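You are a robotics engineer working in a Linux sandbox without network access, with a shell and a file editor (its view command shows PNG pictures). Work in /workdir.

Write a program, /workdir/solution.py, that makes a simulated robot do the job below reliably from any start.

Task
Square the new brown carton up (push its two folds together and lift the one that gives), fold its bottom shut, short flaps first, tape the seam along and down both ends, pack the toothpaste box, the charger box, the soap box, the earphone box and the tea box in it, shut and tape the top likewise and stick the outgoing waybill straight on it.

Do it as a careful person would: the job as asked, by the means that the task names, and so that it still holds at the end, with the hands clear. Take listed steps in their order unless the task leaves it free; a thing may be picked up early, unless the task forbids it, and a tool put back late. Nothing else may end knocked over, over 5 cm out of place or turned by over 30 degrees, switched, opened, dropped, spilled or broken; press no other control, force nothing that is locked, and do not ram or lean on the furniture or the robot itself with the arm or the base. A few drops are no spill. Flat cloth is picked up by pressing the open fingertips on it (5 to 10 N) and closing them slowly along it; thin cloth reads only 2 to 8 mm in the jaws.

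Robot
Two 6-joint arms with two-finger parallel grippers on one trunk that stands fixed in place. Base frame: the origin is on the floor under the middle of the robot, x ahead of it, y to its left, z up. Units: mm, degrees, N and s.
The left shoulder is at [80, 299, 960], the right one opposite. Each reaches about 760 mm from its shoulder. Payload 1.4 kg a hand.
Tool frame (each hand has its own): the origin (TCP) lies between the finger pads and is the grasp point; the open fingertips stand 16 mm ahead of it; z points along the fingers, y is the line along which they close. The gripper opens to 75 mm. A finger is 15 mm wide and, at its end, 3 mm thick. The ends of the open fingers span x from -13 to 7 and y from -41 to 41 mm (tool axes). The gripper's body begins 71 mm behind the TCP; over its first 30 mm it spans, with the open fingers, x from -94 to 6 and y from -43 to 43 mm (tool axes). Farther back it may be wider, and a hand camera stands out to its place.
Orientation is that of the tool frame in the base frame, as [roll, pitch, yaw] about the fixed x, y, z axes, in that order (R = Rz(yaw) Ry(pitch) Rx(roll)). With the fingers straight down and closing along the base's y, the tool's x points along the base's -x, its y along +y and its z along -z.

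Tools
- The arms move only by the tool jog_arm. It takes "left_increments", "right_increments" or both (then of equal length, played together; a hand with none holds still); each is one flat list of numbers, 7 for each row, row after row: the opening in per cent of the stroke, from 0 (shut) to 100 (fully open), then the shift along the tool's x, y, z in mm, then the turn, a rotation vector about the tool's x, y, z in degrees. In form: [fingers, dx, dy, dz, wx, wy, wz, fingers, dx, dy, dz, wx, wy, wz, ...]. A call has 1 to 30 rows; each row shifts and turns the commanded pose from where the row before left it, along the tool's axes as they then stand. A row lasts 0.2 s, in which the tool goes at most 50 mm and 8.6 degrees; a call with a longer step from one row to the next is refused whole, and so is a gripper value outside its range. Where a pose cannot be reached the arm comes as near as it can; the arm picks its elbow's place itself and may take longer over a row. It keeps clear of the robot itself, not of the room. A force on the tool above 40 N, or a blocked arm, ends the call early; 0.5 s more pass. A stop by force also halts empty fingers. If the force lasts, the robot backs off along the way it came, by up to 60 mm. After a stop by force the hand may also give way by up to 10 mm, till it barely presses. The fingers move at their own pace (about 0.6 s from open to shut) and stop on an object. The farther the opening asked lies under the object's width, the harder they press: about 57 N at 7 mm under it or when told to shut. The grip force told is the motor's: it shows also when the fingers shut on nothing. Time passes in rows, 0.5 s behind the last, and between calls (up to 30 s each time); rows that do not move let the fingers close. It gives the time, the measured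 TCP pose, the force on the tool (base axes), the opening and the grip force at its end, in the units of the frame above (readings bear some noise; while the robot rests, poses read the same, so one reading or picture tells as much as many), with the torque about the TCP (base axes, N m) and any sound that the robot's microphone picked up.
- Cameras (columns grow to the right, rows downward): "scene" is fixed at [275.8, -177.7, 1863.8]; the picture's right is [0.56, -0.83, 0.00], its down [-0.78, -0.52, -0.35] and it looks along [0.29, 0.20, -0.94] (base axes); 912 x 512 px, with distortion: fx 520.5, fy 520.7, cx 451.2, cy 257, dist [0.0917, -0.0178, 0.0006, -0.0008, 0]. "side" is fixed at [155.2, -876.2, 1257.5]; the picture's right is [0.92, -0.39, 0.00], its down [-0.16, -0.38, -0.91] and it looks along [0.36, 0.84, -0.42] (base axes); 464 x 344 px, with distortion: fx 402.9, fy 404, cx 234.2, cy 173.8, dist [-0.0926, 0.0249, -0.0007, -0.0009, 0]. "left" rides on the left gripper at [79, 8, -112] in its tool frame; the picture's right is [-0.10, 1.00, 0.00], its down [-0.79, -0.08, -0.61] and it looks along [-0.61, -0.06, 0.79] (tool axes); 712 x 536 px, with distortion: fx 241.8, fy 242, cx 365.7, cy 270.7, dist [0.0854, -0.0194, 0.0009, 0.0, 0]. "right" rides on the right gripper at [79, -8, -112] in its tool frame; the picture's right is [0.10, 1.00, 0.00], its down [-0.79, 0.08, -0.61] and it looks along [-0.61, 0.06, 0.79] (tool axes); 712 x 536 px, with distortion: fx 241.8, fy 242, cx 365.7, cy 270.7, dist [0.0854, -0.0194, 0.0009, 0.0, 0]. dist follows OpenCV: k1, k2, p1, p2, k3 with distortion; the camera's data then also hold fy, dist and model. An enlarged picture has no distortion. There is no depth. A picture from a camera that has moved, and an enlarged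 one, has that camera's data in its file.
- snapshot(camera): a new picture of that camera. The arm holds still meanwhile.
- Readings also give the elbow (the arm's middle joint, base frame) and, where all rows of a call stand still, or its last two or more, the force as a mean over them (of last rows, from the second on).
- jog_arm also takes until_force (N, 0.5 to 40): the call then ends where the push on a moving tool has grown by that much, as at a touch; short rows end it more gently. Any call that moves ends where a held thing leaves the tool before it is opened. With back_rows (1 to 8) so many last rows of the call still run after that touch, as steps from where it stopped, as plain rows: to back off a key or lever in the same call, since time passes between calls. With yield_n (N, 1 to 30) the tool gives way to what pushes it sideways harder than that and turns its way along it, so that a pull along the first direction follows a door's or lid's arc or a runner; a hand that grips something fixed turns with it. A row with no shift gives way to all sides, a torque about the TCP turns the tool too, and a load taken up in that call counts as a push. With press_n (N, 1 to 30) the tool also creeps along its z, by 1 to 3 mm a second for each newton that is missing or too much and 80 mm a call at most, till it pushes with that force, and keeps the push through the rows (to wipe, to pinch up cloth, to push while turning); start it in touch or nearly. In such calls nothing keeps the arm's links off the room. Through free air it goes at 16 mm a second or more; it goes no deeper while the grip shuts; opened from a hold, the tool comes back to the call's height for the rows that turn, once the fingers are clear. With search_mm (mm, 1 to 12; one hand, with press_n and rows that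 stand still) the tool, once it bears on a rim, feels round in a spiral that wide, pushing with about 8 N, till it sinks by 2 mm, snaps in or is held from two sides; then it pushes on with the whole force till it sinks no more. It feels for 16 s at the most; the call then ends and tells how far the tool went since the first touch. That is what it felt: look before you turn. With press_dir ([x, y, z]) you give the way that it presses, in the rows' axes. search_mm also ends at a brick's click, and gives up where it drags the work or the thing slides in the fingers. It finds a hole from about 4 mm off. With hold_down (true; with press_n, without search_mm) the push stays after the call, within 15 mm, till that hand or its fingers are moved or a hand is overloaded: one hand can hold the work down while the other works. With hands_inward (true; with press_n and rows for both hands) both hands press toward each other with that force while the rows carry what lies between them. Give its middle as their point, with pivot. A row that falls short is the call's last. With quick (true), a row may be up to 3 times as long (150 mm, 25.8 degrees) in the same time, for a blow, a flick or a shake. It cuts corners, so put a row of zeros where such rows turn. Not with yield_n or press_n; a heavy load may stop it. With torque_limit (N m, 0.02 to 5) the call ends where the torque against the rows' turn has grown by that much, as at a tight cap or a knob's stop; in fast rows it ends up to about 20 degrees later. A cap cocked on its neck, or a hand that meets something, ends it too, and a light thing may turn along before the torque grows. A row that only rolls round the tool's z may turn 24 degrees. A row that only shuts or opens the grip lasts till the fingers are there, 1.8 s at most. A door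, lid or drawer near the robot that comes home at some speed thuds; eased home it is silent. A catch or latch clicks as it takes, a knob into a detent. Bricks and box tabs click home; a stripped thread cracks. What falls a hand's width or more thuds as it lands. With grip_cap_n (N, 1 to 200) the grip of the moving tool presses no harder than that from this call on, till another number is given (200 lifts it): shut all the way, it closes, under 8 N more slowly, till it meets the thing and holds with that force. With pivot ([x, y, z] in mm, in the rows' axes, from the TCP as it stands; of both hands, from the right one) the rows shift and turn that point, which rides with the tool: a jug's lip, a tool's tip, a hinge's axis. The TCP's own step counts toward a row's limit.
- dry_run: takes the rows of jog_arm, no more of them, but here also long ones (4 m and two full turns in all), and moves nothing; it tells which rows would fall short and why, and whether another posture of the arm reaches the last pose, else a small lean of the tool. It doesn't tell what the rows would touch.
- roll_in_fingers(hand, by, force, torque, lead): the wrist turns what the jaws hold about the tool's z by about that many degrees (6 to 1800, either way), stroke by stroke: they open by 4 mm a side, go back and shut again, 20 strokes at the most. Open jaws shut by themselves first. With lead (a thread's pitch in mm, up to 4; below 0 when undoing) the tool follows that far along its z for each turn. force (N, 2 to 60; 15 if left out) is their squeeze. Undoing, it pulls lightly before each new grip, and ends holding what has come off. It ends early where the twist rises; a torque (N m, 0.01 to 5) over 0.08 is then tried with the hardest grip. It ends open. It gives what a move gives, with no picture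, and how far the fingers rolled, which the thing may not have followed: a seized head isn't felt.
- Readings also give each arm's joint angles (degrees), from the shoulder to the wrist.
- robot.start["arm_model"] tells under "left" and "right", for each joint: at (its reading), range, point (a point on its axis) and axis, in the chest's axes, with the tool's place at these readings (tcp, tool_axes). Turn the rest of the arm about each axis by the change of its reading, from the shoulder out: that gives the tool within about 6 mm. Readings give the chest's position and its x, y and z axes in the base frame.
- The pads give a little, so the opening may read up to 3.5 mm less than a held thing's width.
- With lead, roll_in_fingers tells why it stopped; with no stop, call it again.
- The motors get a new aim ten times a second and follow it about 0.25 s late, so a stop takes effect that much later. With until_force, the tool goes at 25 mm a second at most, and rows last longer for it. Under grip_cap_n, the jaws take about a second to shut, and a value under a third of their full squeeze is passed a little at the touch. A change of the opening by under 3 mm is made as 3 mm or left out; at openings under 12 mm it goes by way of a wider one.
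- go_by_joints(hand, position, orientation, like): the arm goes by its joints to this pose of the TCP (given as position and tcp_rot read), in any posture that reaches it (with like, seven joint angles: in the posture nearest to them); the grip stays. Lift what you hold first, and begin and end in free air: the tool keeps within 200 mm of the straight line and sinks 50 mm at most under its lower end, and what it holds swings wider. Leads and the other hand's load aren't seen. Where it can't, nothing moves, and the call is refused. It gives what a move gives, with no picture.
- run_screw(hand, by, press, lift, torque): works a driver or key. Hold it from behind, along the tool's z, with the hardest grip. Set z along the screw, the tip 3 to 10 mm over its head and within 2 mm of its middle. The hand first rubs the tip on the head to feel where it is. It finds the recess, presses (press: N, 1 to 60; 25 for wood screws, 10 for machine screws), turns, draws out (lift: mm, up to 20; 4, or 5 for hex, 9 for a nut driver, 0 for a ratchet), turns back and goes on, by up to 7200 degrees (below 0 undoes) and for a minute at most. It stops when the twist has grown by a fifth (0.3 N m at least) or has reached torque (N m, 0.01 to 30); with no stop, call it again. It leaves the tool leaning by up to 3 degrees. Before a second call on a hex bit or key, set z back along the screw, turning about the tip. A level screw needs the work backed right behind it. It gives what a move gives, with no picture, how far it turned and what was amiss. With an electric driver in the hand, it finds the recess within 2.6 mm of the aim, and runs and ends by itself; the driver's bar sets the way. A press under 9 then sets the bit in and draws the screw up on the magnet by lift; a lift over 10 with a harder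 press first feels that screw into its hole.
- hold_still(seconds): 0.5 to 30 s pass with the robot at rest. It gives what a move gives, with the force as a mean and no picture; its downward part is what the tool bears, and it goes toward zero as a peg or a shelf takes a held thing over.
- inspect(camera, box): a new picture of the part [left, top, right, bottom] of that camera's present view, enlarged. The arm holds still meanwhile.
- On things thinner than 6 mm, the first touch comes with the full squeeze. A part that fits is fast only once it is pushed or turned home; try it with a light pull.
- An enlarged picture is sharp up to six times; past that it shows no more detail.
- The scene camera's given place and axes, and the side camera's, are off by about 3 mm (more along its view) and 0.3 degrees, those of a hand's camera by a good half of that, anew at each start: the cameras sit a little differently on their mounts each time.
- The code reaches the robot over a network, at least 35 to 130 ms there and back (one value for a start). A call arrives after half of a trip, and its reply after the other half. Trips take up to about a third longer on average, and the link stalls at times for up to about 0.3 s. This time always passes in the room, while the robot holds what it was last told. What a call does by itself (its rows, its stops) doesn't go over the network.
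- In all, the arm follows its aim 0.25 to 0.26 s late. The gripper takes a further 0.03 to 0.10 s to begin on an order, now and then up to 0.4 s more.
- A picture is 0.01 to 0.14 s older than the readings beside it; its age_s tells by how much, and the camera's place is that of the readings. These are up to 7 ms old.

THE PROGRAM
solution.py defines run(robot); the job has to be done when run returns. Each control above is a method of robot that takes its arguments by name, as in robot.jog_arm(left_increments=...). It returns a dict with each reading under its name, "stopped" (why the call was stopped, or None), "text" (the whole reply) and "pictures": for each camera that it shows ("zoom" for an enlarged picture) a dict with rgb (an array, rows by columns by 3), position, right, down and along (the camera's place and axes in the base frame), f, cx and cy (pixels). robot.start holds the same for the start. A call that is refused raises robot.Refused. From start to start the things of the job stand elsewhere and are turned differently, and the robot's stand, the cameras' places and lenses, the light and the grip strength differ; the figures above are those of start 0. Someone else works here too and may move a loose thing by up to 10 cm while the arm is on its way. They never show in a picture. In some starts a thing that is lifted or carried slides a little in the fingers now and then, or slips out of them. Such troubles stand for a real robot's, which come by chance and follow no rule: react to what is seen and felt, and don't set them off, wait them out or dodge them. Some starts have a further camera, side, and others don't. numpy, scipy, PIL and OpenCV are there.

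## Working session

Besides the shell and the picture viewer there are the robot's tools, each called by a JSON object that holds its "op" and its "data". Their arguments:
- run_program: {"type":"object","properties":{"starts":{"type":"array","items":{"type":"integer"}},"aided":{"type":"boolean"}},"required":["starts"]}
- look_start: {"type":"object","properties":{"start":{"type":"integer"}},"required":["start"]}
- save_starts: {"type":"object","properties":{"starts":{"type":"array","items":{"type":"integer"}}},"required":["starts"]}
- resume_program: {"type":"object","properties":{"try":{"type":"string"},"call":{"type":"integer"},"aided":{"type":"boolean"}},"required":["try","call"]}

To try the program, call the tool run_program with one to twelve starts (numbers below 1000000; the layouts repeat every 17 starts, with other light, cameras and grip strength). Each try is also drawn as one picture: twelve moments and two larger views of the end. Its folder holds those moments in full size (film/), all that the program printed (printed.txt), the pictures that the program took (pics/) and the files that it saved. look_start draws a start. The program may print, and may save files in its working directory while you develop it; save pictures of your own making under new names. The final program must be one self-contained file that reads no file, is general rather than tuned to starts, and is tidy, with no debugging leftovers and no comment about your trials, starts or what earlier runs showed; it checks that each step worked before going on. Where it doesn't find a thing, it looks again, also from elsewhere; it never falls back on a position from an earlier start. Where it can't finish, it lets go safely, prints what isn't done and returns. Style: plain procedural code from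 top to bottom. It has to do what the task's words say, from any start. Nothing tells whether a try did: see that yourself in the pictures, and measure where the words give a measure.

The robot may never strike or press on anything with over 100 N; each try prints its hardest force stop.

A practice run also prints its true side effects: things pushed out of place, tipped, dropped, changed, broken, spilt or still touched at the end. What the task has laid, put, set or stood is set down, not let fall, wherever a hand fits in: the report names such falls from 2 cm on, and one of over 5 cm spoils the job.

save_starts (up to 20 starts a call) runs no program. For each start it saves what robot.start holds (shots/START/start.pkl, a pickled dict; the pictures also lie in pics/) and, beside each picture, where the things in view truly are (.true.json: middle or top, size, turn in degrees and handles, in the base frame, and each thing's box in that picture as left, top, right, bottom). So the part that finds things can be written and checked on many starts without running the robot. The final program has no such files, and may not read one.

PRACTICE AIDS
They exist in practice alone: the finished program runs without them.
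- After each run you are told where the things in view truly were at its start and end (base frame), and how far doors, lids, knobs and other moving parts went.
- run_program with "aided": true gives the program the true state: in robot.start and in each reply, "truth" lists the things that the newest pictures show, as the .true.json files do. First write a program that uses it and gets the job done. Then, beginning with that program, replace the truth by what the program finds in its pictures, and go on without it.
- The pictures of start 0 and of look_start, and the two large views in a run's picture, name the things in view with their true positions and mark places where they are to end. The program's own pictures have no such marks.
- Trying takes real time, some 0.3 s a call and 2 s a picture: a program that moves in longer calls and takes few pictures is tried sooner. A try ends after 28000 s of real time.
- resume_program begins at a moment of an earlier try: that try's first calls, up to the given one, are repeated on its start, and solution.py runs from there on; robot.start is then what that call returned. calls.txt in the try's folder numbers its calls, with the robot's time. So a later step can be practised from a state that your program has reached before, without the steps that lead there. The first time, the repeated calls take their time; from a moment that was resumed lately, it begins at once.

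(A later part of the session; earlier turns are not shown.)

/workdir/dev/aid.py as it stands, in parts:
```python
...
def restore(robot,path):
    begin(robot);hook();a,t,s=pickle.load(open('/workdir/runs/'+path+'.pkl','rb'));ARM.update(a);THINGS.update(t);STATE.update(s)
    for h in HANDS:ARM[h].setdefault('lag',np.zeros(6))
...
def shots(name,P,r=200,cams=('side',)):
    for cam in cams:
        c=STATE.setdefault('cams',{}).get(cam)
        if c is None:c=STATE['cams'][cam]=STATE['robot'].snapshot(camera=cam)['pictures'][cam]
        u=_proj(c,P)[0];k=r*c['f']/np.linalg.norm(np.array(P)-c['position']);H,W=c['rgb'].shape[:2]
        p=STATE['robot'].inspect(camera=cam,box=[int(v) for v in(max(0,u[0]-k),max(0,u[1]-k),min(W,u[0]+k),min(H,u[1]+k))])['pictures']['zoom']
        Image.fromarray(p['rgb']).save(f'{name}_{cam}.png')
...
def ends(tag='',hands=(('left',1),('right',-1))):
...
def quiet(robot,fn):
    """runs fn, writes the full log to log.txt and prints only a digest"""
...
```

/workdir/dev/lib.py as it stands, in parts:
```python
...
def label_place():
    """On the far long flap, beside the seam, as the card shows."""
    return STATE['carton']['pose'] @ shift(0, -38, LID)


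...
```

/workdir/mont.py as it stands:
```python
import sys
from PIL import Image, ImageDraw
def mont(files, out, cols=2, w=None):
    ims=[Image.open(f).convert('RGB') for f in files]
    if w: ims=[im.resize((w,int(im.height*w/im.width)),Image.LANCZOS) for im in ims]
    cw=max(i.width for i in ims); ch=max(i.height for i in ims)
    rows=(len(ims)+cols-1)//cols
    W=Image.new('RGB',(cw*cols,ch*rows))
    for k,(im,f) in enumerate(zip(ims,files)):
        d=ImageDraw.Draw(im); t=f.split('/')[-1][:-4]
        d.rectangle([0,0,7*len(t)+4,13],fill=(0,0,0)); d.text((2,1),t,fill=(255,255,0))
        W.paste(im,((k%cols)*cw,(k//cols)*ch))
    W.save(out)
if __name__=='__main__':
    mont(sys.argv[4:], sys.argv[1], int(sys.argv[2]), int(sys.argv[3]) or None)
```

View /workdir/runs/127_start78/film.png

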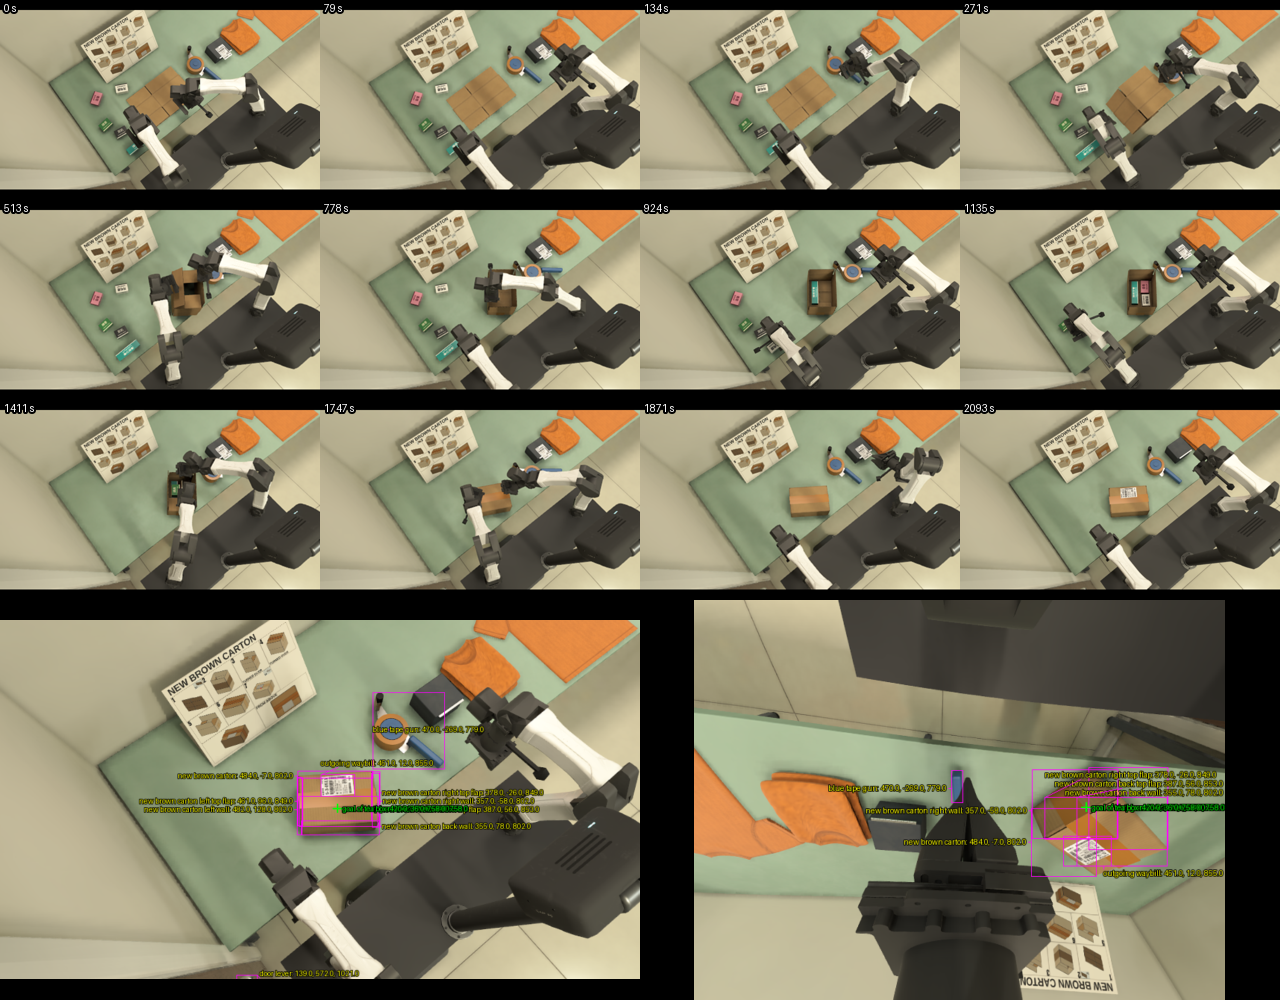

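```bash
cd /workdir && cp solution.py good_127.py; ls runs/127_start78 runs/127_start78/film; cat e12.py; cat e14.py
```

```text
runs/127_start78:
calls.txt
film
film.png
pics
printed.txt
solution.py

runs/127_start78/film:
00_0s.png
01_79s.png
02_134s.png
03_271s.png
04_513s.png
05_778s.png
06_924s.png
07_1135s.png
08_1411s.png
09_1747s.png
10_1871s.png
11_2093s.png
import sys; sys.path.insert(0,'/workdir/dev')
from off import *
import json,pk,glob
ims=[]
for run,st in [('113_start42',9),('113_start44',9),('113_start45',9),('113_start45',20),('113_start46',9),('113_start47',9),('113_start47',20),('113_start48',9),('113_start48',20),('113_start49',9),('113_start49',20),('113_start57',9)]:
    t=float([l for l in open(f'runs/{run}/log.txt') if l.startswith(f'saved s{st} ')][0].split()[-1])
    rest(f'{run}/s{st}');C,P=pk.pics(run)
    c=[p for tt,p in zip(C,P) if tt<=t+0.3 and 'zoom' in p]
    for p in c[::-1]:
        j=json.load(open(f'runs/{run}/pics/{p[:-4]}.json'))
        if j['position'][2]>1500:break
    v=take_view('scene',{**j,'rgb':np.array(Image.open(f'runs/{run}/pics/{p}').convert('RGB'))})
    F=STATE['carton']['pose']@shift(z=LID)
    im=sample(v,v['rgb'],grid(F,np.arange(-130,130,.5),np.arange(-90,90,.5))).transpose(1,0,2).copy();im[180,::6]=[0,0,255];ims.append(im)
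sheet(ims,4,400)
import sys; sys.path.insert(0,'/workdir/dev')
from off import *
import json,pk,glob
ims=[]
for run,st in [('113_start45',9),('113_start45',20),('113_start47',9),('113_start47',20),('113_start48',9),('113_start48',20),('113_start49',9),('113_start49',20),('113_start57',9)]:
    t=float([l for l in open(f'runs/{run}/log.txt') if l.startswith(f'saved s{st} ')][0].split()[-1])
    rest(f'{run}/s{st}');C,P=pk.pics(run)
    c=[p for tt,p in zip(C,P) if t-1<tt<=t+1 and 'side' in p]
    if not c:continue
    p=c[-1];j=json.load(open(f'runs/{run}/pics/{p[:-4]}.json'))
    rgb=np.array(Image.open(f'runs/{run}/pics/{p}').convert('RGB'))
    import aid
    u=aid._proj({k:np.array(v) for k,v in j.items() if k in('position','right','down','along','f','cx','cy')},STATE['carton']['pose'][:3,3])[0].astype(int)
    im=np.pad(rgb,((200,200),(200,200),(0,0)))[u[1]+130:u[1]+270,u[0]+110:u[0]+290]
    im=cv2.resize(im,None,fx=3,fy=3,interpolation=cv2.INTER_CUBIC);cv2.putText(im,run[-2:]+' s%d'%st,(5,25),0,.8,(255,0,0),2);ims.append(im)
sheet(ims,4,450)
```

```bash
cd /workdir && tail -1 runs/126_start77/calls.txt; cat > solution.py <<'E'
import sys; sys.path.insert(0,'/workdir/dev')
from aid import *
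def run(robot):
    restore(robot,'126_start77/s23')
    def f():
        ends()
        shots('top',label_place()[:3,3],130,('scene',))
        shots('card',[690,150,800],230,('scene',))
    quiet(robot,f)
E
grep 'saved s23' runs/126_start77/log.txt; tail -3 runs/126_start77/calls.txt
```

```text
1560 1940.3 s inspect
saved s23 at 1939.5
1558 1940.0 s snapshot
1559 1940.1 s snapshot
1560 1940.3 s inspect
```

{"op": "resume_program", "data": {"try": "126_start77", "call": 1560, "aided": true}}

```text
start 77: the program crashed; ended at 1961 s after 12 calls; force stops 0; side effects: none; picture: runs/128_start77/film.png
truly, at the start (base frame, mm): new brown carton middle [302.0, 110.0, 752.0], turned -77.0 degrees; toothpaste box middle [207.0, 385.0, 767.0], turned 70.0 degrees; new brown carton inside top [259.0, 100.0, 828.0], turned -77.0 degrees; charger box middle [523.0, 171.0, 767.0], turned -101.0 degrees; soap box middle [308.0, 459.0, 765.0], turned -104.0 degrees; earphone box middle [311.0, 332.0, 764.0], turned 179.0 degrees; tea box middle [420.0, 348.0, 770.0], turned 105.0 degrees; outgoing waybill middle [217.0, -445.0, 825.0], turned -86.0 degrees; new brown carton back wall middle [335.0, -36.0, 761.0], turned to 178.0 degrees (shut 90.0, open 0.0); new brown carton back bottom flap middle [249.0, -56.0, 761.0], turned to 0.0 degrees (shut 90.0, open 0.0); new brown carton front bottom flap middle [216.0, 90.0, 752.0], turned to 0.0 degrees (shut 90.0, open 0.0); new brown carton right wall middle [343.0, -71.0, 754.0], turned to 2.0 degrees (shut 90.0, open 0.0); new brown carton right bottom flap middle [260.0, -89.0, 754.0], turned to -0.0 degrees (shut 90.0, open 0.0); new brown carton left wall middle [295.0, 144.0, 758.0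], turned to 2.0 degrees (shut 90.0, open 0.0); new brown carton left bottom flap middle [212.0, 126.0, 758.0], turned to 0.0 degrees (shut 90.0, open 0.0); new brown carton back top flap middle [422.0, -17.0, 761.0], turned to 0.0 degrees (shut 90.0, open 0.0)
truly, at the end (base frame, mm): new brown carton middle [479.0, -6.0, 802.0], turned -130.0 degrees; outgoing waybill middle [449.0, 17.0, 855.0], turned -38.0 degrees; label feeder middle [253.0, -442.0, 787.0], turned -86.0 degrees; blue tape gun middle [343.0, -263.0, 779.0], turned 0.0 degrees; new brown carton back wall middle [358.0, 88.0, 802.0], turned to 92.1 degrees (shut 90.0, open 0.0); new brown carton back top flap middle [387.0, 63.0, 853.0], turned to 89.6 degrees (shut 90.0, open 0.0); door lever middle [-11.0, 572.0, 1021.0], turned to -0.0 degrees (shut 0.0, open 40.0); new brown carton right wall middle [347.0, -46.0, 802.0], turned to 87.9 degrees (shut 90.0, open 0.0); new brown carton right top flap middle [371.0, -15.0, 849.0], turned to 90.0 degrees (shut 90.0, open 0.0); new brown carton left top flap middle [466.0, 97.0, 849.0], turned to 90.3 degrees (shut 90.0, open 0.0); new brown carton left wall middle [490.0, 127.0, 802.0], turned to 87.9 degrees (shut 90.0, open 0.0); new brown carton front top flap middle [450.0, 18.0, 853.0], turned to 90.3 degrees (shut 90.0, open 0.0); new brown carton left bottom flap middle [466.0, 97.0, 755.0], turned to 89.7 degrees (shut 90.0, open 0.0); folded orange t-shirt middle [348.0, -633.0, 781.0], turned -89.0 degrees; folded orange t-shirt middle [341.0, -628.0, 760.0], turned -91.0 degrees
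truly, parts that move: new brown carton back wall turns from 90 (shut) to 0 (open) degrees: 178 at the start, 92 to 178 on the way, 92.1 at the end; new brown carton back bottom flap turns from 90 (shut) to 0 (open) degrees: 0 at the start, 0 to 90 on the way, 90 at the end; new brown carton front bottom flap turns from 90 (shut) to 0 (open) degrees: 0 at the start, 0 to 90 on the way, 90 at the end; new brown carton right wall turns from 90 (shut) to 0 (open) degrees: 2 at the start, 2 to 88 on the way, 87.9 at the end; new brown carton right bottom flap turns from 90 (shut) to 0 (open) degrees: -0 at the start, -0 to 89.7 on the way, 89.7 at the end; new brown carton left wall turns from 90 (shut) to 0 (open) degrees: 2 at the start, 2 to 88 on the way, 87.9 at the end; new brown carton left bottom flap turns from 90 (shut) to 0 (open) degrees: 0 at the start, 0 to 89.7 on the way, 89.7 at the end; new brown carton back top flap turns from 90 (shut) to 0 (open) degrees: 0 at the start, 0 to 90.3 on the way, 89.6 at the end
Traceback (most recent call last):
  File "solution.py", line 9, in run
    quiet(robot,f)
    ~~~~~^^^^^^^^^
  File "/workdir/dev/aid.py", line 126, in quiet
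    builtins.print(steps[-1].strip() if steps else '','| cuts',sum(l.startswith('cut short') for l in L),'retries',sum(l.startswith('again') for l in L),'|',L[-1].split('Not done')[0][-400:])
                                                                                                                                                             ~^^^^
IndexError: list index out of range
```

```bash
cd /workdir && ls runs/128_start77/*.png; python mont.py view/m.png 2 800 runs/128_start77/end_left.png runs/128_start77/end_right.png runs/128_start77/top_scene.png runs/128_start77/card_scene.png
```

```text
runs/128_start77/card_scene.png
runs/128_start77/end_left.png
runs/128_start77/end_right.png
runs/128_start77/film.png
runs/128_start77/top_scene.png
```

View /workdir/view/m.png

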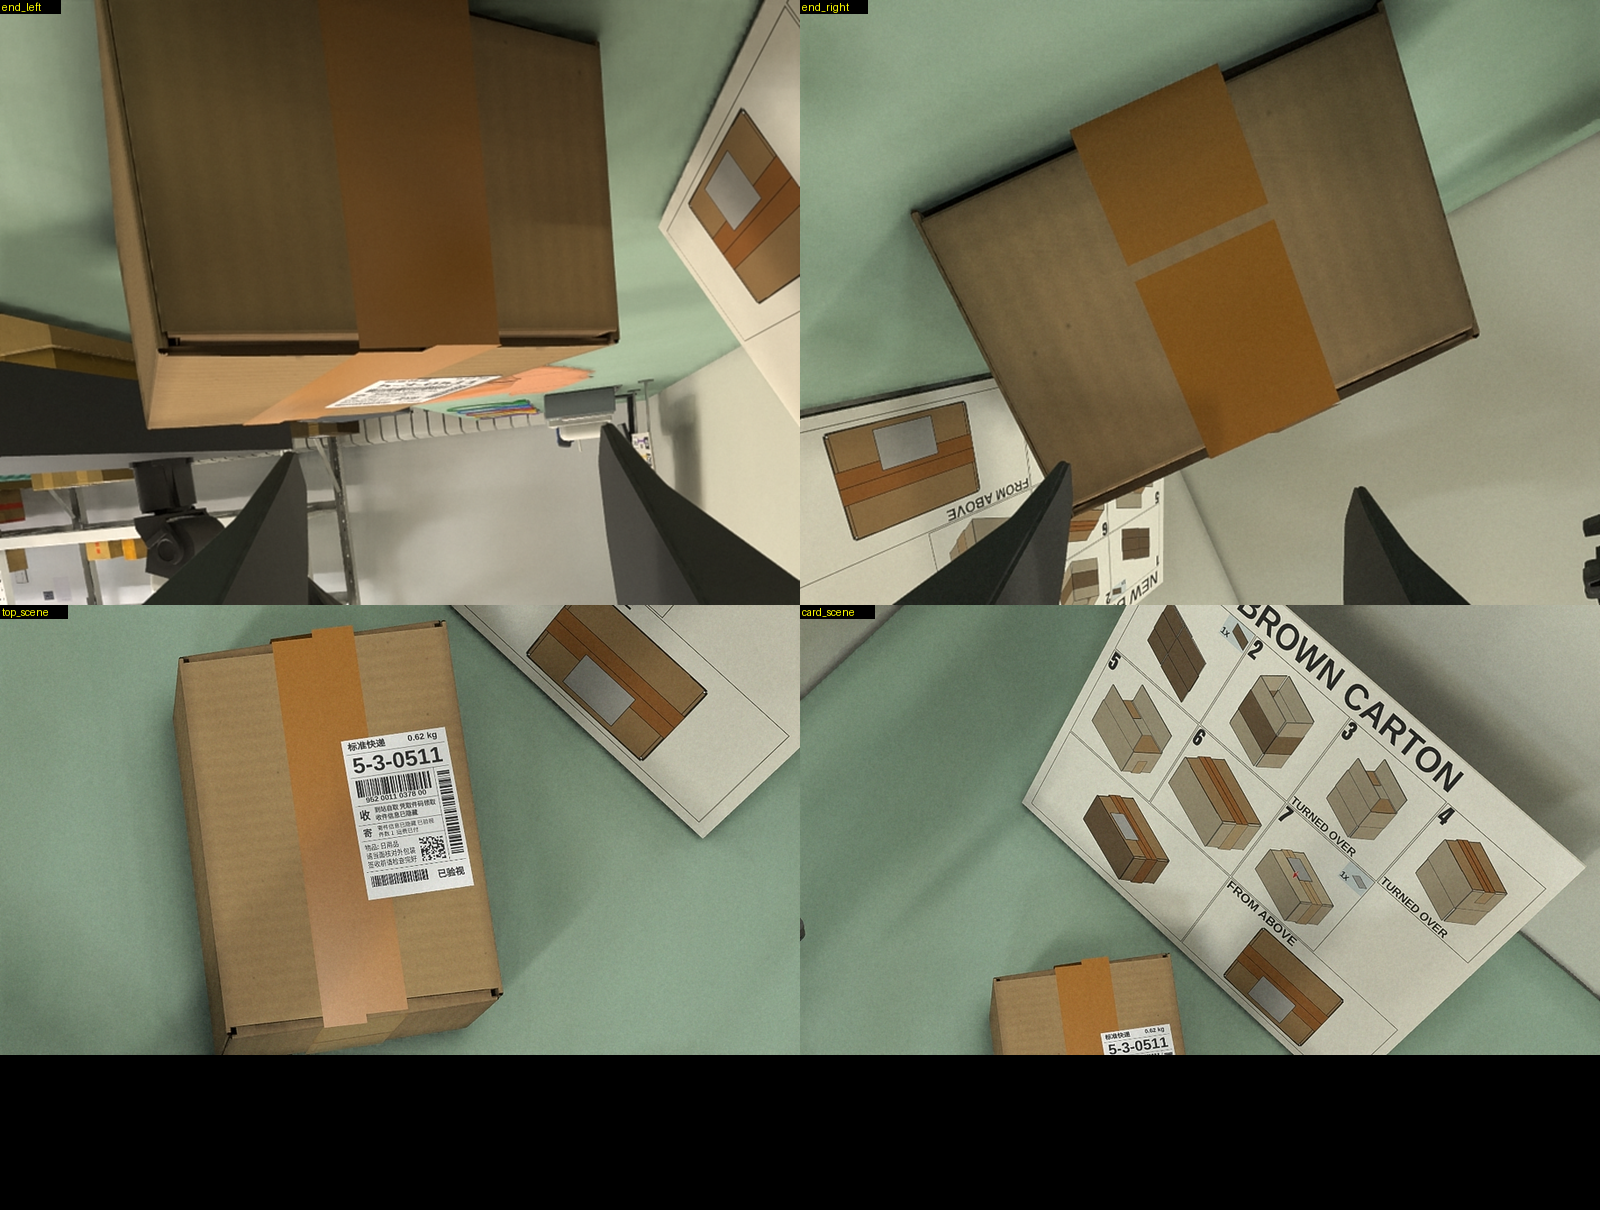

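```bash
cd /workdir && cp full.py solution.py; cat full.py
```

```text
import sys; sys.path.insert(0,'/workdir/dev')
from aid import *
def run(robot):
    quiet(robot,lambda:lib.run(robot))
```

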